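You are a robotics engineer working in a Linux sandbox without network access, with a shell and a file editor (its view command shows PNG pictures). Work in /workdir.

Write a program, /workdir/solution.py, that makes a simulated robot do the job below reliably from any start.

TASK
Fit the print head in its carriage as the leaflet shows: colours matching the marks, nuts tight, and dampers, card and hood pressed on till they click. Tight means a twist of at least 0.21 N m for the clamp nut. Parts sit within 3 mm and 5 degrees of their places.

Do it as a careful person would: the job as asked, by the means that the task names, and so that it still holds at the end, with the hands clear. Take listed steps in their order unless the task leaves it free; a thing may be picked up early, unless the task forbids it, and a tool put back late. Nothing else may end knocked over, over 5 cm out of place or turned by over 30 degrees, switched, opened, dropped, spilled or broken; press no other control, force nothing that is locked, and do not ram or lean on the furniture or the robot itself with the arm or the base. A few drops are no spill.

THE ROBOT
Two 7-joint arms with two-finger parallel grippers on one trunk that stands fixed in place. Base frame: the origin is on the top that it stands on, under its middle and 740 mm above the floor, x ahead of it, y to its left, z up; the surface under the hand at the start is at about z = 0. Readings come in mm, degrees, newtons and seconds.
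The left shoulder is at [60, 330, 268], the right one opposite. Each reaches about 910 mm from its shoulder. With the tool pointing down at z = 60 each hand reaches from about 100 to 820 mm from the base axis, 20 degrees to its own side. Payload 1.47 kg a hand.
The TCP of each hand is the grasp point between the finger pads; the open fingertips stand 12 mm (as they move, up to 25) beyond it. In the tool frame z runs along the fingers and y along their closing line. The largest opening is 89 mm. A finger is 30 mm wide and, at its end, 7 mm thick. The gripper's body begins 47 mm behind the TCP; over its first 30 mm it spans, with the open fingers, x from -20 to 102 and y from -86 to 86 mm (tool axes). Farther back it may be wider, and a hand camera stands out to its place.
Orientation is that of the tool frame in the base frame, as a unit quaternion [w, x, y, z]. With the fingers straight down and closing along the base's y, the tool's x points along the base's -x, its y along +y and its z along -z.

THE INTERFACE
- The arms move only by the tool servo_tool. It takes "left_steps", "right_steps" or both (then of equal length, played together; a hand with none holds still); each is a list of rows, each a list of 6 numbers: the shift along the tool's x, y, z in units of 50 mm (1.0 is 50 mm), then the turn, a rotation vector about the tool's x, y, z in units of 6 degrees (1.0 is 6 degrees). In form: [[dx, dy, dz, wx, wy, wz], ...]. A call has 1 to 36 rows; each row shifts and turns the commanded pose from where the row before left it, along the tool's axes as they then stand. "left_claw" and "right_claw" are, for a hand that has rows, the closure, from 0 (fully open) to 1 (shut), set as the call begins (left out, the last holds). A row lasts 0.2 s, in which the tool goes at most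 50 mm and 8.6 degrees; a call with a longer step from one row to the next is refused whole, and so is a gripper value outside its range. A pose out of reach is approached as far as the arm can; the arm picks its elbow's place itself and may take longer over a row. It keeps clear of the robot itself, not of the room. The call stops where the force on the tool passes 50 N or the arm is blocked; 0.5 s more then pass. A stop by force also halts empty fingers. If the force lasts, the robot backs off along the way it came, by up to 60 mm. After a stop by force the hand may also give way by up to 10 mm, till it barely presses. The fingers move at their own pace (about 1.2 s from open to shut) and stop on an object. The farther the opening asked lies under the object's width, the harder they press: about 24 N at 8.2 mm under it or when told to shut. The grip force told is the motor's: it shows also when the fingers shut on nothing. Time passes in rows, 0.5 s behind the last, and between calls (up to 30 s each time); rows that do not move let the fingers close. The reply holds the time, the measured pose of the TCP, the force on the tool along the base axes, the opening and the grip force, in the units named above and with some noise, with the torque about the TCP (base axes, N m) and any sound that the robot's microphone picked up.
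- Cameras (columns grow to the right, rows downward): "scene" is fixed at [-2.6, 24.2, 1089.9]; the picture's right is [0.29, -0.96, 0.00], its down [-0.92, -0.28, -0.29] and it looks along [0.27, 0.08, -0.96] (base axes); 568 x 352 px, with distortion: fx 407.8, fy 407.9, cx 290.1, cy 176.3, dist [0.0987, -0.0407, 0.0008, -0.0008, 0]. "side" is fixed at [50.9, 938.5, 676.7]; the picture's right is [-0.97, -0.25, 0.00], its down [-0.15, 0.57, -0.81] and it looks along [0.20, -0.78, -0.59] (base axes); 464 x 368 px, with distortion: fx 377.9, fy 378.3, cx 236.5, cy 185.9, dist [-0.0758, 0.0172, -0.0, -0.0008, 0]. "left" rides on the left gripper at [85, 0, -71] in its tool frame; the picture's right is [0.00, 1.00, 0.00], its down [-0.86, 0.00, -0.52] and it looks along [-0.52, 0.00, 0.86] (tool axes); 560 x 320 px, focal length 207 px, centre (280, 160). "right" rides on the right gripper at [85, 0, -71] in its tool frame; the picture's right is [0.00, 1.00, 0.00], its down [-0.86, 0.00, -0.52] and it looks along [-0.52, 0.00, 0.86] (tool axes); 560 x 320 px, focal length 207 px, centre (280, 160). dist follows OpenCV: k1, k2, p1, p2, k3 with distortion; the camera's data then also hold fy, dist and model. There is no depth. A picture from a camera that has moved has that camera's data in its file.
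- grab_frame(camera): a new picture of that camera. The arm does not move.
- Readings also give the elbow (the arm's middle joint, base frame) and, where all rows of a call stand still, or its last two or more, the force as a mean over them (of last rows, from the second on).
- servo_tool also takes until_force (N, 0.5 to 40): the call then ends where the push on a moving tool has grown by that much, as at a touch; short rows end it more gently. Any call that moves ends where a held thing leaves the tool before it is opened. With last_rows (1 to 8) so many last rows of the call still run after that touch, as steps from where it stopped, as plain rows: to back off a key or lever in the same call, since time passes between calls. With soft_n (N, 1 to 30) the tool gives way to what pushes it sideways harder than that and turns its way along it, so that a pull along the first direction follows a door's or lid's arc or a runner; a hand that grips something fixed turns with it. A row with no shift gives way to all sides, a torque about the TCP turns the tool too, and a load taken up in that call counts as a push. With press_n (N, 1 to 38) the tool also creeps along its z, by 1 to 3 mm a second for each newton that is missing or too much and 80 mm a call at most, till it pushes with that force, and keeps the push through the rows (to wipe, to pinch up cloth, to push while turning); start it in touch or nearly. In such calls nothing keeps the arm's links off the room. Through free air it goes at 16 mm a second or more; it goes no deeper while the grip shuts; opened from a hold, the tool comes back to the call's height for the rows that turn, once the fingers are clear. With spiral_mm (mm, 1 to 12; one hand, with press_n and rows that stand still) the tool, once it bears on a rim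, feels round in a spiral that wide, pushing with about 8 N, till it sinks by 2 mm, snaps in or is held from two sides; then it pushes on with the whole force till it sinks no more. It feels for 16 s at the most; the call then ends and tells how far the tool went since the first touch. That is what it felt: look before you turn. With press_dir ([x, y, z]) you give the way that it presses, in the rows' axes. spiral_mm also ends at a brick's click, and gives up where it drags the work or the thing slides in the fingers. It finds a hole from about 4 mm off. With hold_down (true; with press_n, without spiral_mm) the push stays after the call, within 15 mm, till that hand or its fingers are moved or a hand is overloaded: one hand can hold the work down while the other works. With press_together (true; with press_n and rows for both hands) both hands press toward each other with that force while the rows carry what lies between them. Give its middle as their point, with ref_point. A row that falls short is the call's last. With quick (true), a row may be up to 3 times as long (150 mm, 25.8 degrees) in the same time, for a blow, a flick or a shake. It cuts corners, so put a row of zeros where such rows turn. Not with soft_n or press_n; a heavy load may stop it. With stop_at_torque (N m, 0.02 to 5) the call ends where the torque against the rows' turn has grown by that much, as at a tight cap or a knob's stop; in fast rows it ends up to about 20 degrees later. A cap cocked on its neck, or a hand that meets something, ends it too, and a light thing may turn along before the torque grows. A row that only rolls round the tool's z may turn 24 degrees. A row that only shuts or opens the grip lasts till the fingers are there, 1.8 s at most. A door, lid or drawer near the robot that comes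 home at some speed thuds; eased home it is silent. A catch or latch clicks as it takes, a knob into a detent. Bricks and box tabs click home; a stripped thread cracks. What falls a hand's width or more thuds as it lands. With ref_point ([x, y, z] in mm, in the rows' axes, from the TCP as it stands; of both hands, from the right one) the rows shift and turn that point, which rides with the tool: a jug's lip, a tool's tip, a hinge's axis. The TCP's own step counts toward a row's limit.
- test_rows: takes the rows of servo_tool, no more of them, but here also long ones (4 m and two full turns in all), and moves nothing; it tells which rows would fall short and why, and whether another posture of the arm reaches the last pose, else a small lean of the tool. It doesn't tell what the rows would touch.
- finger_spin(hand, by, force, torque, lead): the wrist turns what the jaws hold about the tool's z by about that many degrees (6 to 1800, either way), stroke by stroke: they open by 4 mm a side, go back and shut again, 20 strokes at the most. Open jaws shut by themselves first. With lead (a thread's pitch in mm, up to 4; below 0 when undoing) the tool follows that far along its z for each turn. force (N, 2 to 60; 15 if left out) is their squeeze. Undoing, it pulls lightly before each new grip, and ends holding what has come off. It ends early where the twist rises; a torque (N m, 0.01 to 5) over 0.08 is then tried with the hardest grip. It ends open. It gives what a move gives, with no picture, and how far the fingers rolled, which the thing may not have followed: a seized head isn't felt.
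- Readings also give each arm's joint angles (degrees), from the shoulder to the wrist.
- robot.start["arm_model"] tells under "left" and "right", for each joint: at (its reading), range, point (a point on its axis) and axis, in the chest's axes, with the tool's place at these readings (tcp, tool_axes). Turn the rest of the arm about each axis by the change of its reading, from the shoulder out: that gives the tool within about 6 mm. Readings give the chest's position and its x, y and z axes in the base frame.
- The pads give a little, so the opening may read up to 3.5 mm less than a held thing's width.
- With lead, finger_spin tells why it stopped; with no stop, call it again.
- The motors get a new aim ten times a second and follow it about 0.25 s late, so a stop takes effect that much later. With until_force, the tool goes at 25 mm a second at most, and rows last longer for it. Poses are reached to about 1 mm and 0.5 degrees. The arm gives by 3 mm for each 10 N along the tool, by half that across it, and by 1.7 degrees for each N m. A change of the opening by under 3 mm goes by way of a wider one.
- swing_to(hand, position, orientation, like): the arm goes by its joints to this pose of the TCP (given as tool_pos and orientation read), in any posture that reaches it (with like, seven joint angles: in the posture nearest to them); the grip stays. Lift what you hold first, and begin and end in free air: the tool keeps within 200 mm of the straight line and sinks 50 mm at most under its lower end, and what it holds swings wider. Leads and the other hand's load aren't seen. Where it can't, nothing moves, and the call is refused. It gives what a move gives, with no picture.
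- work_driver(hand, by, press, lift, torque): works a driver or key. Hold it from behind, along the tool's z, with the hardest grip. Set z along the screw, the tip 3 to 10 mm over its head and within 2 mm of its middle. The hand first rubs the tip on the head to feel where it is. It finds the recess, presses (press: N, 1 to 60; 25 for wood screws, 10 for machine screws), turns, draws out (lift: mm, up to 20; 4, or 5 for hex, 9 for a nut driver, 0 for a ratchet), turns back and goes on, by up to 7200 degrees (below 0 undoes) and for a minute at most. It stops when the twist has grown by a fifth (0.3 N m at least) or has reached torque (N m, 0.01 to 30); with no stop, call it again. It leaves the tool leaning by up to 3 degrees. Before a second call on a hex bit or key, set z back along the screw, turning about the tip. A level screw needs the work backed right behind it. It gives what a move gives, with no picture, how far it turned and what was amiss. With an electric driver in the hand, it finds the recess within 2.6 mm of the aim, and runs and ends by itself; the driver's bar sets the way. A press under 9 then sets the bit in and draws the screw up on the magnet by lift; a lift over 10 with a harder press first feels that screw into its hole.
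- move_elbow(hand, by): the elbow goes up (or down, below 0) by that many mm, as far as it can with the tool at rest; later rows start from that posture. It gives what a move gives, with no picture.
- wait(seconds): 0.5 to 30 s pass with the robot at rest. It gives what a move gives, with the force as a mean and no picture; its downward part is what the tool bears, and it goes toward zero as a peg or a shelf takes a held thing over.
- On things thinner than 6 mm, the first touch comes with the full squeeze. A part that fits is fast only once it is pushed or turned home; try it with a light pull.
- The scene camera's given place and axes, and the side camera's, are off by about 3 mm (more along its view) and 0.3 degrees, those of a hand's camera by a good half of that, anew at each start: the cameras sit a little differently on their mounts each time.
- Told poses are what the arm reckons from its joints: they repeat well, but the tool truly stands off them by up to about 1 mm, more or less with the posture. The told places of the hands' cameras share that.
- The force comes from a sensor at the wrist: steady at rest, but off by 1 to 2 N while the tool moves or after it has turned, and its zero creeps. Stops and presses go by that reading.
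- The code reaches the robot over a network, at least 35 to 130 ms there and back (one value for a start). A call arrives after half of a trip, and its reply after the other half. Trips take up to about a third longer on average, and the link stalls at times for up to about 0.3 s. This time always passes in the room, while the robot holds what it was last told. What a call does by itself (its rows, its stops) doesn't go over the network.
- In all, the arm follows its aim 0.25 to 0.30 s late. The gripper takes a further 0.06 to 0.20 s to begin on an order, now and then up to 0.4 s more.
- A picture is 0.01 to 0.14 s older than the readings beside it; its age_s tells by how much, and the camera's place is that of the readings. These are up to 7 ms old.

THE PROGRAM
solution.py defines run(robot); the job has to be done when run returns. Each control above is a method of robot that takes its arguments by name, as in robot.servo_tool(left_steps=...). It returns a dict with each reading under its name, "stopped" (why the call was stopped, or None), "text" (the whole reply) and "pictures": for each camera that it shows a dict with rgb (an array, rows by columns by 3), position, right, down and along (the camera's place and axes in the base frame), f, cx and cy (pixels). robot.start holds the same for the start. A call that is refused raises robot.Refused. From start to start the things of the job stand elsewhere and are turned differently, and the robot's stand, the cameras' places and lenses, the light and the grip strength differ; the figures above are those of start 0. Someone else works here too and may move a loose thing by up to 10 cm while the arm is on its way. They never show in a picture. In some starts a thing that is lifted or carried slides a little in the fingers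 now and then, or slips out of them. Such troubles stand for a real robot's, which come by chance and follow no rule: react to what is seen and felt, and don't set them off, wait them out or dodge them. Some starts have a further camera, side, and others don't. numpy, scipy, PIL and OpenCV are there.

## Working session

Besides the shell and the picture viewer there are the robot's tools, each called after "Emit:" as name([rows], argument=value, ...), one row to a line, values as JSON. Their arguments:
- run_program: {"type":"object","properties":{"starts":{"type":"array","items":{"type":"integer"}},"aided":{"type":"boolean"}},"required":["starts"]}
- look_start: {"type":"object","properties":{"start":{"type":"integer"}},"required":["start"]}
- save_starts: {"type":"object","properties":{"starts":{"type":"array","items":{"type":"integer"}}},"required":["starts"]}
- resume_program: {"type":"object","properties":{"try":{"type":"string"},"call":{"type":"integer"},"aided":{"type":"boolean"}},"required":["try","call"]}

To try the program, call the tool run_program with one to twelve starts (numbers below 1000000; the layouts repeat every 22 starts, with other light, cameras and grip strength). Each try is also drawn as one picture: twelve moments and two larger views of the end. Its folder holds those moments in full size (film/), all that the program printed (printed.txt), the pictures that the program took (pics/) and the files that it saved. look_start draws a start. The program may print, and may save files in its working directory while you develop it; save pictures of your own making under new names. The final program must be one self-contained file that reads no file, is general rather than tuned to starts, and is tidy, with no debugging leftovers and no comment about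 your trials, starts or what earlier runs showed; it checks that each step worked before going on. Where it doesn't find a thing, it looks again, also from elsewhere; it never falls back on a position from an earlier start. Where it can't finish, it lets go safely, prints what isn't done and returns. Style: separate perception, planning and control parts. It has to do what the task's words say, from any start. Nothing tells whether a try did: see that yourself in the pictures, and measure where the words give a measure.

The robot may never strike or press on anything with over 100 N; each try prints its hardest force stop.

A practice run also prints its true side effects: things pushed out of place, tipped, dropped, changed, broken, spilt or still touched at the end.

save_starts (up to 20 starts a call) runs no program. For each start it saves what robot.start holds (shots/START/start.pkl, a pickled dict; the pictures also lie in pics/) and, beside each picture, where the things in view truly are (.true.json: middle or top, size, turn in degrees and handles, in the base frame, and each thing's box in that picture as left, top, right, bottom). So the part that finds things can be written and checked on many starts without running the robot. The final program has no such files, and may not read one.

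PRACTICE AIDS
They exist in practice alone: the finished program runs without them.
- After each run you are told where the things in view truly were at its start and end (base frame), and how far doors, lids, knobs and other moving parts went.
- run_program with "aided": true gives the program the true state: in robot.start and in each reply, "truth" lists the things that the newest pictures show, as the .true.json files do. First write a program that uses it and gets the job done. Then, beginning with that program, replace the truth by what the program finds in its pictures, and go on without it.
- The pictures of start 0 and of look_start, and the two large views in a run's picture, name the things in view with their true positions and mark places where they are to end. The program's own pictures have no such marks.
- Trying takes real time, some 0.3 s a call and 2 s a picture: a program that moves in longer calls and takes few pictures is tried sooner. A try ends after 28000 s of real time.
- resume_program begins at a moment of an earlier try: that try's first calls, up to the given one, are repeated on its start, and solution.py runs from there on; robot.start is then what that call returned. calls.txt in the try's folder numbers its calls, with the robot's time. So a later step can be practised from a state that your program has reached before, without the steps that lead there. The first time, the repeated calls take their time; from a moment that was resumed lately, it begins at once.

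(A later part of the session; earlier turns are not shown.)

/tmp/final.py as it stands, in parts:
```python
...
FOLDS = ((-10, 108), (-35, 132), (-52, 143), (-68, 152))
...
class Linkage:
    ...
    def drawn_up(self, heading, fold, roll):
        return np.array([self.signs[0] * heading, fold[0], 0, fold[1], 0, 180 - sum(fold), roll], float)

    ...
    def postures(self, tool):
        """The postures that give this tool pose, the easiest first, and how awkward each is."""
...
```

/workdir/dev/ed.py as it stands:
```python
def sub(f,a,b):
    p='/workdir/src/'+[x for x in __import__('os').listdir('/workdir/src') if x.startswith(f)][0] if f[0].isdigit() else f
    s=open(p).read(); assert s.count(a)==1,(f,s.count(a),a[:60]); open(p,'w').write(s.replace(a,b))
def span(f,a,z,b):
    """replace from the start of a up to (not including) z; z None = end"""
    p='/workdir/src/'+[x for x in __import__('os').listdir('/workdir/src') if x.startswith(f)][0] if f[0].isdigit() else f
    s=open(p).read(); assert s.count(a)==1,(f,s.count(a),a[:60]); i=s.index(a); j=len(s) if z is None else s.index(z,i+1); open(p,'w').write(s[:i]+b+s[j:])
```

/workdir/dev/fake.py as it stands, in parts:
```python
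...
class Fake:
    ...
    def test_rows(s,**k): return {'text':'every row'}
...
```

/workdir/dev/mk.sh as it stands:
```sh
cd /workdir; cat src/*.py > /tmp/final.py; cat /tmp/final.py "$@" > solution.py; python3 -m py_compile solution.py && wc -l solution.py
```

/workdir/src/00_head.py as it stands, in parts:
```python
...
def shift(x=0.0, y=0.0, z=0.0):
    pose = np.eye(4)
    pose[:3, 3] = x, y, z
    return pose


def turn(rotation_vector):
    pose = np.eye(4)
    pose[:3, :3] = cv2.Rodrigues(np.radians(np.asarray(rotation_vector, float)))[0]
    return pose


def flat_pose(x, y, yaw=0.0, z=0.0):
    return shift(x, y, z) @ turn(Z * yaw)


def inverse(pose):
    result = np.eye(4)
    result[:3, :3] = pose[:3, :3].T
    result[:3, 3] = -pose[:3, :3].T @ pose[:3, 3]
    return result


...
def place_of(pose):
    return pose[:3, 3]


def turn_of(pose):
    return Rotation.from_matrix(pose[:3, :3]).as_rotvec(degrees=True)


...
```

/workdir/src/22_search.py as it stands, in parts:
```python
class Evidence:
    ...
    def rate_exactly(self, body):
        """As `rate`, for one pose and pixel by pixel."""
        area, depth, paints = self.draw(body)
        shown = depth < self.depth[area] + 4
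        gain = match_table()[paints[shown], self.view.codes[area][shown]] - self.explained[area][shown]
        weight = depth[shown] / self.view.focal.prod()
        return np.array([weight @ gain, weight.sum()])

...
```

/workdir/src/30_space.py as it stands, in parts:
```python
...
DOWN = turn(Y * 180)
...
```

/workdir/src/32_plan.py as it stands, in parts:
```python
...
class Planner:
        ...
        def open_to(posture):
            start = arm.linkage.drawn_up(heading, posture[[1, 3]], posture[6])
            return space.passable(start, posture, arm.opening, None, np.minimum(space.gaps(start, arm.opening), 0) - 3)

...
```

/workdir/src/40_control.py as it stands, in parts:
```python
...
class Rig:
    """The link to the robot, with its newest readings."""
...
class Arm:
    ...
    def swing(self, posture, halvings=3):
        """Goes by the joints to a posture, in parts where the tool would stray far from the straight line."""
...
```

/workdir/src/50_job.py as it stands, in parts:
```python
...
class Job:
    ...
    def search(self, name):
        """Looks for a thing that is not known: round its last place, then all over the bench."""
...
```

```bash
                self.bring(self.plan.put)
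                self.insert()
                self.finish()
            else:
                self.bring(self.plan.put)
                self.set_down(self.plan.target, self.plan.put)
        except Mishap:
            self.put_back()
            raise

    @property
    def body(self):
        return Body(self.shape, self.arm.tool @ self.held)

    @property
    def height(self):
        """How far the held part is above its seat."""
        return self.scene.misfit(self.name, self.body.pose)[1]

    def holding(self):
        return abs(self.arm.opening - self.plan.grasp.width) < 4

    def move(self, tool, force=TOUCH, step=5.0):
        """Glides with the part in hand, and gives the reply."""
        reply = self.arm.glide(tool, force, step)
        if not self.holding():
            raise Mishap(f"the {self.name} has left the fingers")
        return reply

    def take(self):
        arm, pick = self.arm, self.plan.pick
        self.pilot.park(self.pilot.planner.other(arm), self.plan.parking)
        self.pilot.busy = arm
        arm.open_to(pick.opening)
        self.pilot.travel(arm, pick.posture)
        body = self.eyes.follow(self.name, self.eyes.view(arm.name))
        try:
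            if body is None:
                raise Mishap(f"the {self.name} is not where it was")
            self.close_on(shift(*place_of(body.pose) - place_of(self.origin)) @ pick.tool)
        except Mishap:
            self.pilot.planner.failures.append((arm, pick.tool))
            arm.open_to(pick.opening)
            arm.glide(pick.above, BUMP)
            raise
        held = inverse(arm.tool) @ body.pose
        middle = apply(held, self.shape.middle)
        self.held = shift(y=-middle[1]) @ about(middle, turn_onto(held[:3, :3] @ self.plan.grasp.pose[:3, 1], Y)) @ held
        view = self.eyes.view(arm.name)
        self.held = inverse(arm.tool) @ self.eyes.just_gripped(self.name, view, self.body, arm.tool).pose

    def close_on(self, tool):
        if not self.arm.reaches(tool):
            raise Mishap(f"the {self.name} is out of reach that way")
        self.arm.glide(tool)
        if norm(place_of(self.arm.tool) - place_of(tool)) > 3:
            raise Mishap(f"the fingers met something on the way to the {self.name}")
        self.arm.open_to(0)
        if not self.holding():
            raise Mishap(f"the fingers missed the {self.name}")

    def bring(self, visit, lift=LIFT):
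        if self.move(shift(z=lift) @ self.arm.aim, BUMP)["stopped"]:
            raise Mishap(f"the {self.name} does not come free")
        self.pilot.travel(self.arm, visit.posture, self.name, Body(self.shape, self.held))

    def look(self):
        """A view from the hand; takes note if the part has slid in the fingers."""
        view = self.eyes.view(self.arm.name)
        if not self.holding():
            raise Mishap(f"the {self.name} has left the fingers")
        body = self.eyes.slid(self.name, view, self.body, self.arm.tool)
        if body:
            self.held = inverse(self.arm.tool) @ body.pose
        return view

    def let_go(self, opening):
        self.scene.things[self.name], self.held = self.body, None
        self.arm.open_to(opening)
        self.arm.glide(self.arm.aim @ shift(z=-60), BUMP)

    def set_down(self, target, visit):
        self.look()
        tool = target @ inverse(self.held)
        if not self.move(shift(z=12) @ tool)["stopped"]:
            self.move(shift(z=-8) @ tool, step=2)
        self.let_go(visit.opening)

    def put_back(self):
        """Gets rid of a held part: where it came from, or else on whatever is under it."""
        if self.held is None:
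            return
        try:
            if self.holding():
                self.bring(self.plan.pick, np.clip(place_of(self.plan.put.above - self.arm.tool)[2], 1, LIFT))
                self.set_down(self.origin, self.plan.pick)
        except Mishap:
            if self.holding():
                self.arm.glide(shift(z=-lowest_of(self.body) - 5) @ self.arm.aim)
                self.let_go(self.plan.put.opening)
        if self.held is not None:
            self.scene.lose(self.name, middle_of(self.body))
            self.arm.glide(shift(z=40) @ self.arm.aim, BUMP)

    def line_up(self, height):
        """Looks at the part and the carriage, goes to this height over the seat, and gives the tool's pose for the seat."""
        view = self.look()
        error = self.held @ self.plan.grasp.pose
        if norm(turn_of(error)) > 6 or kind_of(self.name) == "nut" and max(norm(self.held[:2, 3]), tilt_of(error)) > 2.5:
            raise Mishap(f"the {self.name} is crooked in the fingers")
        carriage = self.eyes.carriage_in(view, self.name, self.body)
        seated = carriage @ inverse(self.scene.carriage) @ self.plan.target @ inverse(self.held)
        if self.move(shift(z=height) @ seated)["stopped"]:
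            raise Mishap(f"something is in the way of the {self.name}")
        return seated

    def insert(self):
        """Lowers the part onto its seat; where it lands on a rim or pin, feels for the way in."""
        _, entry, catch = SEATS[self.name]
        self.line_up(entry + 10)
        for _ in range(3):
            seated = self.line_up(entry + 4)
            self.move(shift(z=-6) @ seated, step=2)
            if catch < self.height < entry + 3:
                self.arm.feel_round(4)
                self.move(shift(z=-self.height - 6) @ self.arm.aim, step=2)
            if self.height < catch:
                return
            self.move(shift(z=entry + 10 - self.height) @ self.arm.aim, BUMP)
        raise Mishap(f"the {self.name} does not go in")

    def tighten(self):
        for _ in range(5):
            reply = self.arm.spin(by=1800, force=20, torque=NUT_TORQUE, lead=THREAD_PITCH)
            if reply["stopped"] or reply["fingers rolled"] < 700:
                return True
        return False

    def click_home(self):
        for force in CLICK_FORCES:
            if "click" in self.move(shift(z=-self.height - 0.7 * force) @ self.arm.aim, force, 1.5)["text"]:
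                return True
        return False

    def finish(self):
        """Makes the part fast in its seat, lets go, and sees that it is there."""
        kind = kind_of(self.name)
        fast = kind in ("head", "frame") or (self.tighten() if kind == "nut" else self.click_home())
        self.let_go(self.plan.put.opening)
        if not fast:
            raise Mishap(f"the {self.name} is not fast")
        self.scene.things[self.name] = Body(self.shape, self.plan.target)
        self.eyes.follow(self.name, self.eyes.view(self.arm.name))
        self.scene.fitted.add(self.name)
E
cat > src/50_job.py <<'E'


# ======================================================================================
# The job
# ======================================================================================

ATTEMPTS = 10


class Job:
    """Finds the things and has them fitted one after the other."""

    def __init__(self, robot):
        rig, self.scene = Rig(robot), Scene()
        self.eyes, self.planner = Eyes(rig, self.scene), Planner(self.scene, rig.arms)
        self.pilot = Pilot(rig, self.planner)

    def look(self, place, distance, count, arms=None, radius=25):
        """Views of a place from so many sides, by the first arm that can take them."""
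        views, places = [], [place, *(middle_of(body) for name, body in self.scene.things.items() if name == "carriage")]
        for arm in arms or self.pilot.arms_for(place):
            self.pilot.make_way(self.planner.other(arm), places)
            self.pilot.busy = arm
            for posture in self.planner.looks(arm, place, distance, count - len(views), radius):
                with contextlib.suppress(Mishap):
                    self.pilot.travel(arm, posture)
                    if arm.opening < WIDEST - 5:
                        arm.open_to(WIDEST)
                    views.append(self.eyes.view(arm.name))
            if len(views) == count:
                break
        return views

    def survey(self):
        """Finds the workplace, calibrates the cameras on the carriage, and finds the parts."""
        views = self.eyes.overview()
        if not self.eyes.find_workplace(views):
            raise Mishap("the carriage is not to be seen")
        middle = middle_of(self.scene.things["carriage"])
        for arm in self.pilot.arms_for(middle)[::-1]:
            close = self.look(middle, 250, 4, [arm], 60)
            if close:
                self.eyes.calibrate(close)
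            self.pilot.make_way(arm, [middle])
            views += close + [self.eyes.view("scene")]
        for camera in self.eyes.fixed_cameras:
            self.eyes.calibrate([view for view in views if view.camera == camera])
        self.eyes.find_surroundings(views)
        self.eyes.find_missing(views)

    def search(self, name):
        """Looks for a thing that is not known: round its last place, then all over the bench."""
        last = self.scene.last_places.get(name, place_of(self.scene.carriage)) * (1, 1, 0)
        grid = self.scene.bench_grid(230, 260).reshape(-1, 3)
        for place in [last, *sorted(grid, key=lambda place: norm(place - last))]:
            self.eyes.find_missing(self.look(place, 300, 2, radius=60) + [self.eyes.view("scene")])
            if name in self.scene.things:
                return
        self.eyes.phantoms.clear()
        raise Mishap(f"the {name} is not to be found")

    def locate(self, name):
        """Takes a close look at a thing, wherever it now is."""
        for _ in range(5):
            if name not in self.scene.things:
                self.search(name)
            place = middle_of(self.scene.things[name])
            if self.eyes.review(name, self.look(place, 200, 2)):
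                return
            self.eyes.phantoms.append((kind_of(name), place))
        raise Mishap(f"the {name} is not where it seemed")

    def advance(self, name):
        """Brings a part one move nearer to being fitted."""
        self.locate(name)
        plan = self.planner.next_move(name, self.pilot.busy)
        if plan is None:
            raise Mishap(f"there is no way to take the {name}")
        Carry(plan, self.pilot, self.eyes).run()

    def fit(self, name):
        for _ in range(ATTEMPTS):
            try:
                self.advance(name)
            except Mishap as mishap:
                print(f"Trying again: {mishap}.")
            if name in self.scene.fitted:
                return
        raise Mishap(f"the {name} could not be fitted")

    def withdraw(self):
        if self.pilot.busy and "carriage" in self.scene.things:
            with contextlib.suppress(Mishap):
                self.pilot.make_way(self.pilot.busy, [place_of(self.scene.carriage)])


def run(robot):
    job = Job(robot)
    try:
        job.survey()
        for name in SEATS:
            job.fit(name)
        print("All parts are fitted.")
    except Mishap as mishap:
        print(f"Stopped: {mishap}. Not fitted: {', '.join(name for name in SEATS if name not in job.scene.fitted)}.")
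    job.withdraw()
E
python3 - <<'E'
exec(open('/workdir/dev/ed.py').read())
sub('00','import functools','import contextlib\nimport functools')
sub('26','''        self.things, self.fitted, self.bench = {}, set(), None
''','''        self.things, self.last_places, self.fitted, self.bench = {}, {}, set(), None

    def lose(self, name, place):
        """Forgets a thing that was last known to be here."""
        del self.things[name]
        self.last_places[name] = place
''')
sub('24','''            del self.scene.things[name]
        return name''','''            self.scene.lose(name, middle_of(guess))
        return name''')
span('dev/trace.py',"for _n in 'survey search","for _n in 'find_anywhere",'''for _n in 'survey search locate fit'.split(): _wrap(Job,_n,True)
for _n in 'take set_down insert finish put_back'.split(): _wrap(Carry,_n,True)
for _n in 'line_up tighten click_home bring'.split(): _wrap(Carry,_n)
for _n in 'advance'.split(): _wrap(Job,_n)
for _n in 'next_move'.split(): _wrap(Planner,_n)
for _n in 'carriage_in follow slid sits'.split(): _wrap(Eyes,_n)
_mv=Carry.move
def _move(s,*a,**k):
    r=_mv(s,*a,**k); _LOG[-1]+=f' H={s.height:.1f} held{_f(s.held)}'; return r
Carry.move=_move
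_tr=Pilot.travel
def _travel(s,*a,**k):
    try: _tr(s,*a,**k)
    except Mishap as e: e._told=1; _say('!! travel',e); raise
Pilot.travel=_travel
''')
sub('dev/trace.py',"            if name=='grab_frame'","            if name=='wait' and 'sound' not in r['text']: pass\n            elif name=='grab_frame'")
sub('dev/trace.py',"ex=[l for l in","ex=[l.replace('the force on the tool changed by as much as was asked','TOUCH').replace(\"; the commanded pose now lies on the row's line, as far along as the tool got\",'').replace('the commanded pose is now the measured one','cm') for l in")
E
cat > dev/quick.py <<'E'
ATTEMPTS=4
E
sh dev/mk.sh dev/trace.py dev/quick.py; python3 -m pyflakes solution.py 2>&1 | head
cat > dev/fake.py <<'E'
# smoke test: kinematic fake robot that renders crude pictures from the program's own models
exec(open('/workdir/dev/t3.py').read().split("if __name__")[0]); load_src('99'); exec(open('/workdir/dev/trace.py').read())
class Fake:
    class Refused(Exception): pass
    def __init__(s,k):
        s.start=start(k); s.rd={a:b for a,b in s.start.items() if a!='pictures'}; s.sc,_=mock(k); s.K=linkages(s.start); s.T={h:toolpose(s.rd,h) for h in s.K}; s.held={}
        b=s.sc.things['leaflet']; s.sc.things['leaflet']=Body(SHAPES['leaflet'],b.pose)
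    def rep(s,**k): return {**s.rd,'stopped':None,'text':'click',**k}
    def put(s,h,T,like=None):
        s.T[h]=T; s.rd[h+'_tool_pos']=place_of(T).tolist(); s.rd[h+'_orientation']=np.roll(Rotation.from_matrix(T[:3,:3]).as_quat(),1).tolist()
        if like is None: ps,_=s.K[h].postures(T); like=ps[np.argmin(effort(ps,s.rd[h+'_joint angles']))]
        s.rd[h+'_joint angles']=list(like)
        if h in s.held: n,p=s.held[h]; s.sc.things[n]=Body(s.sc.things[n].shape,T@p)
    def wait(s,**k): return s.rep()
    def test_rows(s,**k): return {'text':'every row'}
    def swing_to(s,hand,position,orientation,like): s.put(hand,s.K[hand].tool(np.array(like)),like); return s.rep()
    def finger_spin(s,**k): return s.rep(**{'fingers rolled':100,'stopped':'tight'})
    def servo_tool(s,**k):
        h='left' if 'left_steps' in k else 'right'; T=s.T[h]; c=k.get(h+'_claw')
        if c==1:
            n=min(s.sc.loose(),key=lambda n:norm(middle_of(s.sc.things[n])-apply(T,Z*20))); s.held[h]=(n,inverse(T)@s.sc.things[n].pose); s.rd[h+'_opening']=np.ptp(apply(s.held[h][1],s.sc.things[n].shape.points)[:,1])
        elif c is not None: s.held.pop(h,0); s.rd[h+'_opening']=(1-c)*88.9
        for r in k[h+'_steps']: T=T@nudge(np.array(r)*[50,50,50,6,6,6])
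        s.put(h,T)
        if h in s.held:
            n=s.held[h][0]; a,z,_=s.sc.misfit(n,s.sc.things[n].pose); z=z if a<5 else lowest_of(s.sc.things[n])
            if z<-1: s.put(h,shift(z=-z)@T); return s.rep(stopped='touch')
        return s.rep()
    def grab_frame(s,camera):
        p=dict(s.start['pictures'][camera]); p.pop('dist',0)
        if camera in s.K:
            C=s.T[camera]@shift(85,0,-71)@turn((-24.4,-24.4,87.56)); p.update(position=C[:3,3],right=C[:3,0],down=C[:3,1],along=C[:3,2])
        v=View(p); px=np.stack(np.meshgrid(np.arange(v.size[0]),np.arange(v.size[1])),-1)
        im=v.expect(s.sc.bodies(),px.reshape(-1,2)).colour.reshape(*px.shape[:2],3)
        return {'pictures':{camera:{**p,'rgb':cv2.GaussianBlur(im*.8,None,.6).astype(np.uint8)}}}
if __name__=='__main__':
    for k in map(int,sys.argv[1:]):
        f=Fake(k); _run(_Rec(f)); print([np.round(f.sc.misfit(n,f.sc.things[n].pose),1).tolist() for n in SEATS],time.process_time()); open('/tmp/fake.txt','w').write('\n'.join(_LOG))
E
export OMP_NUM_THREADS=1 OPENBLAS_NUM_THREADS=1; (timeout 500 python3 dev/fake.py 3 2>&1 | tail -8 | cut -c1-300) & (timeout 500 python3 dev/fake.py 1 2>&1 | tail -8| cut -c1-300); wait
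```

```text
2100 solution.py
python3.13: No module named pyflakes
       ~~~~~~~~~~~~~~~~^^^^^^^^^^^^^^^^^^^^^^^^^^^^^^^^
  File "/workdir/src/24_examine.py", line 135, in review
    if likeness(self._evidence_round(views, each, body, 5), body) < -0.2:
       ~~~~~~~~^^^^^^^^^^^^^^^^^^^^^^^^^^^^^^^^^^^^^^^^^^^^^^^^^^
  File "/workdir/src/22_search.py", line 115, in likeness
    gain, weight = sum(each.rate_exactly(body) for each in evidence)
    ^^^^^^^^^^^^
TypeError: cannot unpack non-iterable int object
       ~~~~~~~~~~~~~~~~^^^^^^^^^^^^^^^^^^^^^^^^^^^^^^^^
  File "/workdir/src/24_examine.py", line 135, in review
    if likeness(self._evidence_round(views, each, body, 5), body) < -0.2:
       ~~~~~~~~^^^^^^^^^^^^^^^^^^^^^^^^^^^^^^^^^^^^^^^^^^^^^^^^^^
  File "/workdir/src/22_search.py", line 115, in likeness
    gain, weight = sum(each.rate_exactly(body) for each in evidence)
    ^^^^^^^^^^^^
TypeError: cannot unpack non-iterable int object
```

```bash
cd /workdir && python3 - <<'E'
exec(open('/workdir/dev/ed.py').read())
sub('22','gain, weight = sum(each.rate_exactly(body) for each in evidence)','gain, weight = sum((each.rate_exactly(body) for each in evidence), np.zeros(2))')
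E
export OMP_NUM_THREADS=1 OPENBLAS_NUM_THREADS=1; (timeout 560 python3 dev/fake.py 3 2>&1 | tail -6 | cut -c1-300) & (timeout 560 python3 dev/fake.py 1 2>&1 | tail -6| cut -c1-300); wait; sh dev/mk.sh dev/trace.py dev/quick.py
```

```text
All parts are fitted.
[[0.1, 0.0, 0.0], [0.2, 0.0, 0.0], [0.1, 0.0, 0.0], [0.0, 0.0, 0.0], [0.1, 0.0, 0.2], [0.1, 0.0, 0.0], [0.1, 0.0, 0.3], [0.1, 0.0, 0.2], [0.1, 0.0, 0.2], [0.0, 0.0, 0.0], [0.1, 0.0, 0.0]] 87.209673205
All parts are fitted.
[[0.0, 0.0, 0.0], [0.1, 0.0, 0.0], [0.1, 0.0, 0.0], [0.3, 0.0, 0.0], [0.1, -0.0, 0.1], [0.2, 0.0, 0.2], [0.1, 0.0, 0.4], [0.1, 0.0, 0.0], [0.1, 0.0, 0.1], [0.3, -0.0, 0.1], [0.1, 0.0, 0.0]] 94.569072894
2100 solution.py
```

Emit:
run_program(starts=[3,21,1,16])

```text
start 3: the program ran to its end; ended at 243 s after 160 calls; force stops 0; side effects: none; picture: runs/008_start3/film.png
truly, at the start (base frame, mm): print head middle [269.0, 504.0, 17.0], turned 62.0 degrees; clamp frame middle [194.0, 291.0, 7.0], turned 61.0 degrees; clamp nut middle [473.0, 272.0, 10.0], turned 31.0 degrees; clamp nut middle [164.0, 93.0, 10.0], turned -79.0 degrees; black damper middle [227.0, 63.0, 20.0], turned -134.0 degrees; cyan damper middle [489.0, 193.0, 20.0], turned 12.0 degrees; magenta damper middle [248.0, 141.0, 20.0], turned 14.0 degrees; yellow damper middle [283.0, 45.0, 20.0], turned -72.0 degrees; white damper middle [456.0, 39.0, 20.0], turned -102.0 degrees; driver card middle [271.0, -212.0, 23.0], turned 51.0 degrees; damper hood middle [498.0, 420.0, 19.0], turned 123.0 degrees; print head leaflet middle [636.0, 121.0, 133.0], turned -91.0 degrees; peg board middle [365.0, -55.0, 8.0], turned -90.0 degrees
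truly, at the end (base frame, mm): print head middle [340.0, 220.0, 33.0], turned -90.0 degrees; clamp frame middle [194.0, 291.0, 7.0], turned 61.0 degrees; clamp nut middle [473.0, 272.0, 10.0], turned 31.0 degrees; clamp nut middle [164.0, 93.0, 10.0], turned -79.0 degrees; black damper middle [227.0, 63.0, 20.0], turned -134.0 degrees; cyan damper middle [489.0, 193.0, 20.0], turned 12.0 degrees; magenta damper middle [248.0, 141.0, 20.0], turned 14.0 degrees; yellow damper middle [283.0, 45.0, 20.0], turned -72.0 degrees; white damper middle [456.0, 39.0, 20.0], turned -102.0 degrees; driver card middle [271.0, -212.0, 23.0], turned 51.0 degrees; damper hood middle [498.0, 420.0, 19.0], turned 123.0 degrees; peg board middle [365.0, -55.0, 8.0], turned -90.0 degrees
Trying again: the head is not where it was.
Trying again: the frame is out of reach that way.
Trying again: the frame is out of reach that way.
Trying again: the frame is out of reach that way.
Trying again: the frame is out of reach that way.
Stopped: the frame could not be fitted. Not fitted: frame, nut 1, nut 2, black, cyan, magenta, yellow, white, card, hood.
mishaps 6 real 249 cpu 38

start 21: the program ran to its end; ended at 1011 s after 476 calls; force stops 0; side effects: none; picture: runs/008_start21/film.png
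truly, at the start (base frame, mm): print head middle [180.0, -84.0, 17.0], turned 107.0 degrees; clamp frame middle [138.0, 136.0, 7.0], turned 1.0 degrees; clamp nut middle [553.0, -164.0, 10.0], turned -125.0 degrees; clamp nut middle [434.0, -425.0, 10.0], turned 108.0 degrees; black damper middle [273.0, -333.0, 20.0], turned -7.0 degrees; cyan damper middle [631.0, -283.0, 20.0], turned 168.0 degrees; magenta damper middle [650.0, -320.0, 20.0], turned 143.0 degrees; yellow damper middle [486.0, -114.0, 20.0], turned -130.0 degrees; white damper middle [610.0, -482.0, 20.0], turned 8.0 degrees; driver card middle [511.0, -371.0, 23.0], turned 132.0 degrees; damper hood middle [247.0, -254.0, 19.0], turned 33.0 degrees; print head leaflet middle [649.0, -61.0, 133.0], turned -42.0 degrees; peg board middle [580.0, -346.0, 8.0], turned -45.0 degrees
truly, at the end (base frame, mm): print head middle [368.0, -170.0, 33.0], turned -45.0 degrees; clamp frame middle [368.0, -169.0, 47.0], turned -45.0 degrees; clamp nut middle [428.0, -230.0, 58.0], turned -83.0 degrees; clamp nut middle [308.0, -109.0, 58.0], turned 160.0 degrees; black damper middle [336.0, -139.0, 60.0], turned -45.0 degrees; cyan damper middle [631.0, -283.0, 20.0], turned 168.0 degrees; magenta damper middle [650.0, -320.0, 20.0], turned 143.0 degrees; yellow damper middle [486.0, -114.0, 20.0], turned -130.0 degrees; white damper middle [610.0, -482.0, 20.0], turned 8.0 degrees; driver card middle [511.0, -371.0, 23.0], turned 132.0 degrees; damper hood middle [247.0, -254.0, 19.0], turned 33.0 degrees
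Trying again: the black is not fast.
Trying again: the black is not to be found.
Trying again: the black is not to be found.
Trying again: the black is not to be found.
Stopped: the black could not be fitted. Not fitted: black, cyan, magenta, yellow, white, card, hood.
mishaps 6 real 1077 cpu 101

start 1: the program ran to its end; ended at 953 s after 457 calls; force stops 0; side effects: none; picture: runs/008_start1/film.png
truly, at the start (base frame, mm): print head middle [134.0, -159.0, 17.0], turned -104.0 degrees; clamp frame middle [173.0, 62.0, 7.0], turned -143.0 degrees; clamp nut middle [684.0, -495.0, 10.0], turned 96.0 degrees; clamp nut middle [271.0, -216.0, 10.0], turned 125.0 degrees; black damper middle [461.0, -93.0, 20.0], turned 167.0 degrees; cyan damper middle [419.0, -409.0, 20.0], turned -72.0 degrees; magenta damper middle [533.0, -419.0, 7.0], turned 32.0 degrees; yellow damper middle [568.0, -183.0, 20.0], turned -150.0 degrees; white damper middle [606.0, -290.0, 20.0], turned 41.0 degrees; driver card middle [570.0, -505.0, 23.0], turned -32.0 degrees; damper hood middle [250.0, -19.0, 19.0], turned -155.0 degrees; print head leaflet middle [633.0, -16.0, 133.0], turned -42.0 degrees; peg board middle [571.0, -363.0, 8.0], turned -48.0 degrees
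truly, at the end (base frame, mm): print head middle [368.0, -170.0, 33.0], turned -45.0 degrees; clamp frame middle [368.0, -171.0, 47.0], turned 135.0 degrees; clamp nut middle [428.0, -230.0, 58.0], turned 153.0 degrees; clamp nut middle [308.0, -109.0, 58.0], turned -49.0 degrees; black damper middle [337.0, -139.0, 60.0], turned -45.0 degrees; cyan damper middle [419.0, -409.0, 20.0], turned -72.0 degrees; magenta damper middle [533.0, -419.0, 7.0], turned 32.0 degrees; yellow damper middle [568.0, -183.0, 20.0], turned -150.0 degrees; white damper middle [606.0, -290.0, 20.0], turned 41.0 degrees; driver card middle [570.0, -505.0, 23.0], turned -32.0 degrees; damper hood middle [250.0, -19.0, 19.0], turned -155.0 degrees
Trying again: the black is not fast.
Trying again: the black is not to be found.
Trying again: the black is not to be found.
Trying again: the black is not to be found.
Stopped: the black could not be fitted. Not fitted: black, cyan, magenta, yellow, white, card, hood.
mishaps 6 real 1048 cpu 94

start 16: the program ran to its end; ended at 1022 s after 507 calls; force stops 0; side effects: none; picture: runs/008_start16/film.png
truly, at the start (base frame, mm): print head middle [233.0, 499.0, 17.0], turned 10.0 degrees; clamp frame middle [392.0, 467.0, 7.0], turned -120.0 degrees; clamp nut middle [236.0, -6.0, 10.0], turned -4.0 degrees; clamp nut middle [148.0, 140.0, 10.0], turned 166.0 degrees; black damper middle [315.0, 89.0, 24.0], turned -162.0 degrees; cyan damper middle [166.0, 90.0, 20.0], turned 95.0 degrees; magenta damper middle [459.0, 50.0, 20.0], turned 97.0 degrees; yellow damper middle [275.0, 200.0, 23.0], turned 80.0 degrees; white damper middle [467.0, 140.0, 20.0], turned 69.0 degrees; driver card middle [460.0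, -85.0, 23.0], turned -179.0 degrees; damper hood middle [599.0, 421.0, 19.0], turned 94.0 degrees; print head leaflet middle [622.0, 86.0, 133.0], turned -94.0 degrees; peg board middle [365.0, -55.0, 8.0], turned -90.0 degrees
truly, at the end (base frame, mm): print head middle [340.0, 220.0, 33.0], turned -90.0 degrees; clamp frame middle [340.0, 220.0, 47.0], turned -90.0 degrees; clamp nut middle [340.0, 135.0, 58.0], turned -74.0 degrees; clamp nut middle [340.0, 305.0, 58.0], turned -172.0 degrees; black damper middle [340.0, 264.0, 60.0], turned -90.0 degrees; cyan damper middle [166.0, 90.0, 20.0], turned 95.0 degrees; magenta damper middle [459.0, 50.0, 20.0], turned 97.0 degrees; yellow damper middle [275.0, 200.0, 23.0], turned 80.0 degrees; white damper middle [467.0, 140.0, 20.0], turned 69.0 degrees; driver card middle [460.0, -85.0, 23.0], turned -179.0 degrees; damper hood middle [599.0, 421.0, 19.0], turned 94.0 degrees; peg board middle [365.0, -55.0, 8.0], turned -90.0 degrees
Trying again: the black is not fast.
Trying again: the black is not to be found.
Trying again: the black is not to be found.
Trying again: the black is not to be found.
Stopped: the black could not be fitted. Not fitted: black, cyan, magenta, yellow, white, card, hood.
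mishaps 6 real 1105 cpu 106
```

```bash
cd /workdir && awk '/> fit nut 2/{f=1} /put_back|not fast/{if(f)exit} f' runs/008_start16/trace.txt | grep -v -E "swing|pic|examine" | cut -c1-250 | awk '/> take/{f=1} f' | grep -v -E "^  = judged"; for s in 1 21; do grep -E "finge|sound|until_force': (14|22|32)" runs/008_start$s/trace.txt | sed 's/{.by.*}//' | cut -c1-220; done
```

```text
 > take 
  #139 servo r {'right_claw': 0.51} t383 p(219.4,-14.5,110.6) F(-1.2,1.2,0.5) op43.6 
  = follow nut 2 (234.5,-5.9,10.0)y104.0t0.0 
  #144 servo r {'until_force': 5.0} t390 p(233.7,-5.5,30.1) F(-0.2,0.1,-0.1) op43.6 
  #145 servo r {'right_claw': 1.0} t391 p(233.8,-5.6,30.2) F(-0.2,-0.2,0.2) op27.1 
 #148 servo r {'until_force': 15.0} t395 p(234.1,-5.6,86.6) F(-0.1,0.0,-0.5) op27.1  H=8.4 held(0.2,0.0,30.2)(0.0,0.0,30.0)
 = bring  None 
 > insert 
  = slid nut 2 None 
  = carriage_in nut 2 (340.0,219.7,-0.0)(0.0,-0.0,-0.1) 
  #152 servo r {'until_force': 5.0} t401 p(339.7,134.6,95.3) F(-0.2,0.0,-0.1) op27.1  H=17.1 held(0.2,0.0,30.2)(0.0,0.0,30.0)
  = line_up  (339.9,134.6,78.2)(0.0,0.0,-0.1) 
  = slid nut 2 None 
  = carriage_in nut 2 (339.7,220.0,-0.1)(0.0,0.0,-0.0) 
  #155 servo r {'until_force': 5.0} t403 p(339.9,134.8,89.9) F(0.3,0.0,0.0) op27.1  H=11.7 held(0.2,0.0,30.2)(0.0,0.0,30.0)
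  = line_up  (339.7,134.9,78.1)(-0.0,0.0,-0.0) 
  #156 servo r {'until_force': 5.0} t405 p(339.8,136.3,84.5) F(0.1,0.6,0.4) op27.1  stopped in row 5 (right hand): TOUCH H=6.3 held(0.2,0.0,30.2)(0.0,0.0,30.0)
 > finish 
  #157 finge r {'by': 1800, 'force': 20, 'torque': 0.3, 'lead': 1.0} t470 p(340.0,134.7,81.8) F(0.1,0.6,-0.1) op41.2  fingers rolled: 1120.0 strokes: 7
  #158 finge r {'by': 1800, 'force': 20, 'torque': 0.3, 'lead': 1.0} t532 p(339.9,134.7,79.7) F(0.0,0.1,-0.2) op41.6  fingers rolled: 900.0 strokes: 6
  #159 finge r {'by': 1800, 'force': 20, 'torque': 0.3, 'lead': 1.0} t557 p(339.6,135.0,79.7) F(0.4,-0.3,-0.5) op41.6  fingers rolled: 132.0 strokes: 3 stopped: the twist at the wrist rose to the torque asked for
  = tighten  True 
  #160 servo r {'right_claw': 0.55} t559 p(339.7,135.0,79.6) F(0.5,-0.3,-0.3) op39.6 
  #161 servo r {'until_force': 15.0} t562 p(339.4,135.1,139.7) F(-0.2,0.1,-0.1) op39.6 
  = follow nut 2 (339.9,134.0,58.0)y59.9t0.0 
 = advance nut 2 None [4s]
> fit black
 > locate black
  #166 servo r {'right_claw': 0.0} t568 p(323.6,70.6,120.2) F(0.2,0.1,-0.1) op88.8 
 = next_move black plan[black right c3.8 lean17/0 g(0.0,0.0,45.0) op30/26] 
 > take 
  #172 servo r {'right_claw': 0.66} t576 p(330.0,95.2,120.4) F(0.3,-0.2,-0.2) op29.7 
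  = follow black (314.6,88.6,24.8)y-160.8t17.4 
  #177 servo r {'until_force': 5.0} t583 p(315.2,81.3,48.5) F(0.0,0.1,-0.1) op29.7 
  #178 servo r {'right_claw': 1.0} t585 p(315.0,80.8,48.5) F(0.1,0.1,0.3) op13.9 
 #181 servo r {'until_force': 15.0} t589 p(314.8,81.1,104.9) F(0.0,0.3,-0.5) op13.9  H=22.0 held(0.3,-0.1,44.9)(0.2,0.0,0.0)
 = bring  None 
 > insert 
  = slid black (338.2,264.4,111.3)y-90.3t2.1 
  = carriage_in black (340.0,219.8,0.0)(0.0,-0.0,-0.1) 
  #186 servo r {'until_force': 5.0} t596 p(341.9,263.2,108.9) F(0.0,0.0,-0.1) op13.9  H=19.2 held(-0.4,-0.1,49.8)(2.0,0.0,0.0)
  = line_up  (342.2,263.7,89.7)(0.0,2.0,-0.1) 
  = slid black None 
  = carriage_in black (340.2,219.8,0.0)(0.0,-0.0,-0.1) 
  #189 servo r {'until_force': 5.0} t599 p(342.0,263.5,103.0) F(0.0,0.2,0.3) op13.9  H=13.3 held(-0.4,-0.1,49.8)(2.0,0.0,0.0)
  = line_up  (342.4,263.7,89.7)(0.0,2.0,-0.1) 
  #190 servo r {'until_force': 5.0} t601 p(342.6,264.2,96.3) F(0.0,-0.2,0.5) op13.9  stopped in row 7 (right hand): TOUCH H=6.6 held(-0.4,-0.1,49.8)(2.0,0.0,0.0)
  #191 servo r {'press_n': 8, 'spiral_mm': 4} t606 p(339.2,264.4,87.7) F(0.1,-0.7,0.5) op13.9  the right tool went since the first touch: [-3.2, -0.2, -8.7] heard: snap stopped in row 1 (right hand): it sank and bears again, or is held from two sides
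  #192 servo r {'until_force': 5.0} t608 p(339.2,264.4,87.7) F(0.4,-0.4,0.4) op13.9  stopped in row 2 (right hand): TOUCH H=-2.1 held(-0.4,-0.1,49.8)(2.0,0.0,0.0)
 > finish 
  #193 servo r {'until_force': 14} t610 p(339.3,264.4,87.7) F(-0.1,-0.9,0.8) op13.9  stopped in row 6 (right hand): TOUCH H=-2.1 held(-0.4,-0.1,49.8)(2.0,0.0,0.0)
  #194 servo r {'until_force': 22} t612 p(339.4,264.4,87.7) F(-0.5,-1.2,0.9) op13.9  stopped in row 9 (right hand): TOUCH H=-2.1 held(-0.4,-0.1,49.8)(2.0,0.0,0.0)
  #195 servo r {'until_force': 32} t616 p(339.6,264.4,87.6) F(-0.6,-1.1,1.5) op13.9  stopped in row 14 (right hand): TOUCH H=-2.2 held(-0.4,-0.1,49.8)(2.0,0.0,0.0)
  = click_home  False 
  #196 servo r {'right_claw': 0.71} t617 p(339.6,264.4,87.5) F(-0.2,0.0,0.2) op26.1 
  #197 servo r {'until_force': 15.0} t620 p(340.3,264.4,147.4) F(0.3,0.1,-0.1) op26.1 
  #133 finge r  t260 p(306.9,-109.6,81.7) F(0.2,0.1,-0.6) op41.2  fingers rolled: 1100.0 strokes: 7
  #134 finge r  t323 p(307.6,-109.4,78.4) F(0.4,-0.3,-0.5) op41.2  fingers rolled: 900.0 strokes: 6
  #135 finge r  t360 p(307.6,-109.5,77.8) F(0.4,-0.2,-0.2) op41.6  fingers rolled: 308.0 strokes: 4 stopped: the twist at the wrist rose to the torque asked for
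  #166 finge r  t464 p(428.0,-229.4,82.6) F(-0.1,0.3,-0.5) op41.2  fingers rolled: 990.0 strokes: 7
  #167 finge r  t527 p(427.7,-229.5,81.1) F(0.2,0.4,-0.5) op41.6  fingers rolled: 900.0 strokes: 6
  #168 finge r  t562 p(428.0,-229.4,79.2) F(0.2,0.1,0.0) op41.6  fingers rolled: 282.0 strokes: 4 stopped: the twist at the wrist rose to the torque asked for
  #198 servo r {'until_force': 14} t605 p(336.4,-138.9,85.1) F(-0.4,-0.1,0.4) op14.0  stopped in row 6 (right hand): TOUCH H=0.3 held(1.2,-0.0,44.8)(0.2,-0.0,-0.0)
  #199 servo r {'until_force': 22} t607 p(336.4,-139.0,85.1) F(0.0,-0.2,0.6) op14.0  stopped in row 7 (right hand): TOUCH H=0.3 held(1.2,-0.0,44.8)(0.2,-0.0,-0.0)
  #200 servo r {'until_force': 32} t610 p(336.3,-139.1,84.7) F(-0.6,-0.4,0.5) op14.0  stopped in row 10 (right hand): TOUCH H=-0.1 held(1.2,-0.0,44.8)(0.2,-0.0,-0.0)
  #122 finge r  t262 p(308.3,-109.7,82.3) F(0.2,0.0,0.5) op41.2  fingers rolled: 1100.0 strokes: 7
  #123 finge r  t324 p(308.2,-108.7,80.8) F(0.5,-0.2,0.2) op41.2  fingers rolled: 900.0 strokes: 6
  #124 finge r  t349 p(308.6,-109.4,80.4) F(0.5,-0.4,0.2) op41.7  fingers rolled: 133.0 strokes: 3 stopped: the twist at the wrist rose to the torque asked for
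  #155 finge r  t460 p(428.9,-230.8,82.6) F(-0.2,0.0,-0.3) op41.7  fingers rolled: 990.0 strokes: 7
  #156 finge r  t523 p(428.9,-230.8,80.0) F(-0.6,-0.1,-0.2) op41.7  fingers rolled: 900.0 strokes: 6
  #157 finge r  t559 p(428.4,-230.4,78.8) F(-0.2,-0.2,-0.1) op41.7  fingers rolled: 284.0 strokes: 4 stopped: the twist at the wrist rose to the torque asked for
  #190 servo l {'until_force': 14} t610 p(337.3,-138.0,85.3) F(-0.3,0.6,0.9) op14.0  stopped in row 7 (left hand): TOUCH H=0.4 held(0.8,-0.1,44.9)(0.1,0.0,-0.0)
  #191 servo l {'until_force': 22} t612 p(337.1,-138.2,85.3) F(-0.3,0.8,1.4) op14.0  stopped in row 10 (left hand): TOUCH H=0.4 held(0.8,-0.1,44.9)(0.1,0.0,-0.0)
  #192 servo l {'until_force': 32} t615 p(337.0,-138.3,85.3) F(-0.5,1.6,1.5) op14.0  stopped in row 13 (left hand): TOUCH H=0.4 held(0.8,-0.1,44.9)(0.1,0.0,-0.0)
```

```bash
cd /workdir && grep -E -B2 "follow head None" runs/008_start3/trace.txt; grep -E "next_move|test " runs/008_start3/trace.txt | cut -c1-170; tail -5 runs/008_start16/printed.txt; ls runs/008_start16 | head -20
```

```text
  #45 pic left
  = judged  (266.9,505.0,16.5)y60.0t0.0 L-0.64 S0.03 M0.00 
  = follow head None 
 = next_move head plan[head left c3.7 lean0/0 g(0.0,0.0,36.6) op60/56] 
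 = next_move head plan[head left c2.6 lean0/0 g(0.0,0.0,36.6) op60/56] 
 = next_move frame plan[frame left c16.1 lean0/0 g(32.0,0.0,22.8) op72/68] 
  #99 test left hand would fall short: row 4 (row 4: the arm would meet the robot's body; short by 15.0 mm and 0.0 degrees; no clear posture reaches the last pose from he
 = next_move frame plan[frame right c14.5 lean0/0 g(32.0,0.0,22.8) op72/68] 
  #117 test right hand would fall short: row 4 (row 4: the arm would meet the robot's body; short by 15.0 mm and 0.0 degrees; no clear posture reaches the last pose from 
 = next_move frame plan[frame right c14.5 lean0/0 g(32.0,0.0,22.8) op72/68] 
  #136 test right hand would fall short: row 4 (row 4: the arm would meet the robot's body; short by 15.0 mm and 0.0 degrees; no clear posture reaches the last pose from 
 = next_move frame plan[frame left c16.1 lean0/0 g(32.0,0.0,22.8) op72/68] 
  #153 test left hand would fall short: row 4 (row 4: the arm would meet the robot's body; short by 15.0 mm and 0.0 degrees; no clear posture reaches the last pose from h
Trying again: the black is not to be found.
Trying again: the black is not to be found.
Trying again: the black is not to be found.
Stopped: the black could not be fitted. Not fitted: black, cyan, magenta, yellow, white, card, hood.
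mishaps 6 real 1105 cpu 106
calls.txt
film
film.png
pics
printed.txt
rec.pkl
solution.py
trace.txt
```

```bash
cd /workdir && grep -h heard runs/008_start{1,21,3}/trace.txt | cut -c1-200; grep "#117 test" -B5 runs/008_start3/trace.txt | cut -c1-120 | head -3; grep "#1[01]. swing l" runs/008_start3/trace.txt | cut -c1-120;  python3 - <<'E'
import pickle
st,c=pickle.load(open('/workdir/runs/008_start3/rec.pkl','rb')); print(c[116][2]); print(c[98][2]['text'])
st,c=pickle.load(open('/workdir/runs/008_start16/rec.pkl','rb')); print({k:v for k,v in c[190][2].items() if not k.startswith(('left_','right_','chest'))})
E
cat > dev/x_keepout.py <<'E'
def run(robot):
    import re,pickle
    rig=Rig(robot); L,R=rig.arms; out=[]
    L.swing(L.linkage.drawn_up(60,FOLDS[2],0)); L.swing(L.linkage.drawn_up(160,FOLDS[1],0))
    R.swing(R.linkage.drawn_up(45,FOLDS[0],0))
    def rows(poses):
        ch=[inverse(a)@b for a,b in itertools.pairwise(poses)]
        return [np.r_[place_of(c)/50,turn_of(c)/6].tolist() for c in ch]
    for op in (36,72):
        R.open_to(op)
        for cx,cy,th in ((60,330,-80),(60,330,-45),(60,330,-5),(0,0,10),(0,0,-40),(60,-330,60)):
            for rel in (0,30,60,90):
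                P=lambda r,z: flat_pose(cx,cy,th)@shift(r,0,z)@turn(Z*(180+rel))@DOWN
                ps,_=R.linkage.postures(P(240,150))
                if not len(ps): continue
                R.swing(R.linkage.drawn_up(45,FOLDS[0],ps[0][6])) if rel==0 else 0
                try: R.swing(ps[0])
                except Mishap: continue
                for z in (23,32,45,80):
                    rs=np.arange(200,60,-4)[:35]
                    t=robot.test_rows(right_steps=rows([R.aim,P(240,z)]+[P(r,z) for r in rs]))['text']
                    m=re.search(r'short: rows? (\d+)',t)
                    out.append((op,cx,cy,th,rel,z,rs[max(int(m[1])-2,0)] if m else 0,t,L.posture))
    pickle.dump(out,open('ko.pkl','wb'))
E
sh dev/mk.sh dev/x_keepout.py
```

```text
  #197 servo r {'until_force': 5.0} t604 p(336.5,-139.0,85.1) F(-0.4,0.3,0.7) op14.0  heard: snap stopped in row 10 (right hand): TOUCH H=0.3 held(1.2,-0.0,44.8)(0.2,-0.0,-0.0)
  #189 servo l {'until_force': 5.0} t607 p(337.3,-137.9,85.4) F(0.1,-0.1,0.5) op14.0  heard: snap stopped in row 10 (left hand): TOUCH H=0.5 held(0.8,-0.1,44.9)(0.1,0.0,-0.0)
  #113 swing r  t174 p(208.5,-17.3,348.1) F(-0.4,-1.0,1.2) op72.1 q(53,-48,-2,148,30,58,106)
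  #114 swing r  t177 p(209.6,318.6,82.7) F(-1.2,-0.7,1.0) op72.1 q(50,58,47,69,-41,70,35)
  #116 pic right
  #102 swing l  t155 p(521.5,387.2,324.4) F(-1.4,0.0,0.1) op72.4 q(9,-30,-20,148,77,22,101)
  #103 swing l  t158 p(289.4,523.7,326.5) F(-0.1,0.0,-0.9) op72.4 q(-40,-35,-0,132,0,83,101)
  #111 swing l  t170 p(360.5,329.1,326.3) F(-0.2,-0.2,-1.2) op72.4 q(-2,-35,1,132,1,83,101)
{'stopped': None, 'text': "right hand would fall short: row 4 (row 4: the arm would meet the robot's body; short by 15.0 mm and 0.0 degrees; no clear posture reaches the last pose from here; it does with the tool turned by [7.0, 13.0, 0.0] degrees about the base axes)", 'right hand would fall short': "row 4 (row 4: the arm would meet the robot's body; short by 15.0 mm and 0.0 degrees; no clear posture reaches the last pose from here; it does with the tool turned by [7.0, 13.0, 0.0] degrees about the base axes)", 'pictures': {}}
left hand would fall short: row 4 (row 4: the arm would meet the robot's body; short by 15.0 mm and 0.0 degrees; no clear posture reaches the last pose from here; it does with the tool turned by [-13.0, 7.0, 0.0] degrees about the base axes)
{'stopped': 'stopped in row 1 (right hand): it sank and bears again, or is held from two sides; the commanded pose is now the measured one', 'text': "clock: 606.3\nleft_tool_pos: [171.1, 521.8, 314.3]\nleft_orientation: [0.001, 0.528, 0.849, 0.0]\nleft_ft_force: [-0.9, 0.2, 1.3]\nleft_mean force: [-0.81, 0.09, 1.31]\nleft_moment: [-0.04, -0.13, 0.03]\nleft_opening: 88.8\nleft_gripper_force: 0.1\nleft_joint angles: [-59.3, -51.9, -0.5, 143.0, -0.3, 88.9, 56.8]\nleft_elbow: [-42.0, 160.1, 489.9]\nright_tool_pos: [339.2, 264.4, 87.7]\nright_orientation: [0.0, 1.0, 0.001, -0.008]\nright_ft_force: [0.1, -0.7, 0.5]\nright_mean force: [0.11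, -0.77, 6.41]\nright_moment: [0.01, -0.05, 0.0]\nright_opening: 13.9\nright_gripper_force: 27.9\nright_joint angles: [65.6, 45.6, -1.5, 73.9, 2.2, 61.0, 63.4]\nright_elbow: [162.9, -107.0, 435.9]\nright joints allow a turn about the tool's z of: [130.0, -260.0]\nthe right tool went since the first touch: [-3.2, -0.2, -8.7]\nchest position: [-0.0, -0.0, 268.0]\nchest axes: [[1.0, 0.0, 0.0], [0.0, 1.0, 0.0], [0.0, 0.0, 1.0]]\nheard: snap\nstopped in row 1 (right hand): it sank and bears again, or is held from two sides; the commanded pose is now the measured one", 'clock': 606.3, "right joints allow a turn about the tool's z of": [130.0, -260.0], 'the right tool went since the first touch': [-3.2, -0.2, -8.7], 'heard': 'snap', 'stopped in row 1 (right hand)': 'it sank and bears again, or is held from two sides; the commanded pose is now the measured one', 'pictures': {}}
2049 solution.py
```

Emit:
run_program(starts=[3])

```text
start 3: the program ran to its end; ended at 155 s after 257 calls; force stops 0; side effects: none; picture: runs/009_start3/film.png
truly, at the start (base frame, mm): print head middle [269.0, 504.0, 17.0], turned 62.0 degrees; clamp frame middle [194.0, 291.0, 7.0], turned 61.0 degrees; clamp nut middle [473.0, 272.0, 10.0], turned 31.0 degrees; clamp nut middle [164.0, 93.0, 10.0], turned -79.0 degrees; black damper middle [227.0, 63.0, 20.0], turned -134.0 degrees; cyan damper middle [489.0, 193.0, 20.0], turned 12.0 degrees; magenta damper middle [248.0, 141.0, 20.0], turned 14.0 degrees; yellow damper middle [283.0, 45.0, 20.0], turned -72.0 degrees; white damper middle [456.0, 39.0, 20.0], turned -102.0 degrees; driver card middle [271.0, -212.0, 23.0], turned 51.0 degrees; damper hood middle [498.0, 420.0, 19.0], turned 123.0 degrees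; print head leaflet middle [636.0, 121.0, 133.0], turned -91.0 degrees; peg board middle [365.0, -55.0, 8.0], turned -90.0 degrees
truly, at the end (base frame, mm): print head middle [269.0, 504.0, 17.0], turned 62.0 degrees; clamp frame middle [194.0, 291.0, 7.0], turned 61.0 degrees; clamp nut middle [473.0, 272.0, 10.0], turned 31.0 degrees; clamp nut middle [164.0, 93.0, 10.0], turned -79.0 degrees; black damper middle [227.0, 63.0, 20.0], turned -134.0 degrees; cyan damper middle [489.0, 193.0, 20.0], turned 12.0 degrees; magenta damper middle [248.0, 141.0, 20.0], turned 14.0 degrees; yellow damper middle [283.0, 45.0, 20.0], turned -72.0 degrees; white damper middle [456.0, 39.0, 20.0], turned -102.0 degrees; driver card middle [271.0, -212.0, 23.0], turned 51.0 degrees; damper hood middle [498.0, 420.0, 19.0], turned 123.0 degrees; peg board middle [365.0, -55.0, 8.0], turned -90.0 degrees
```

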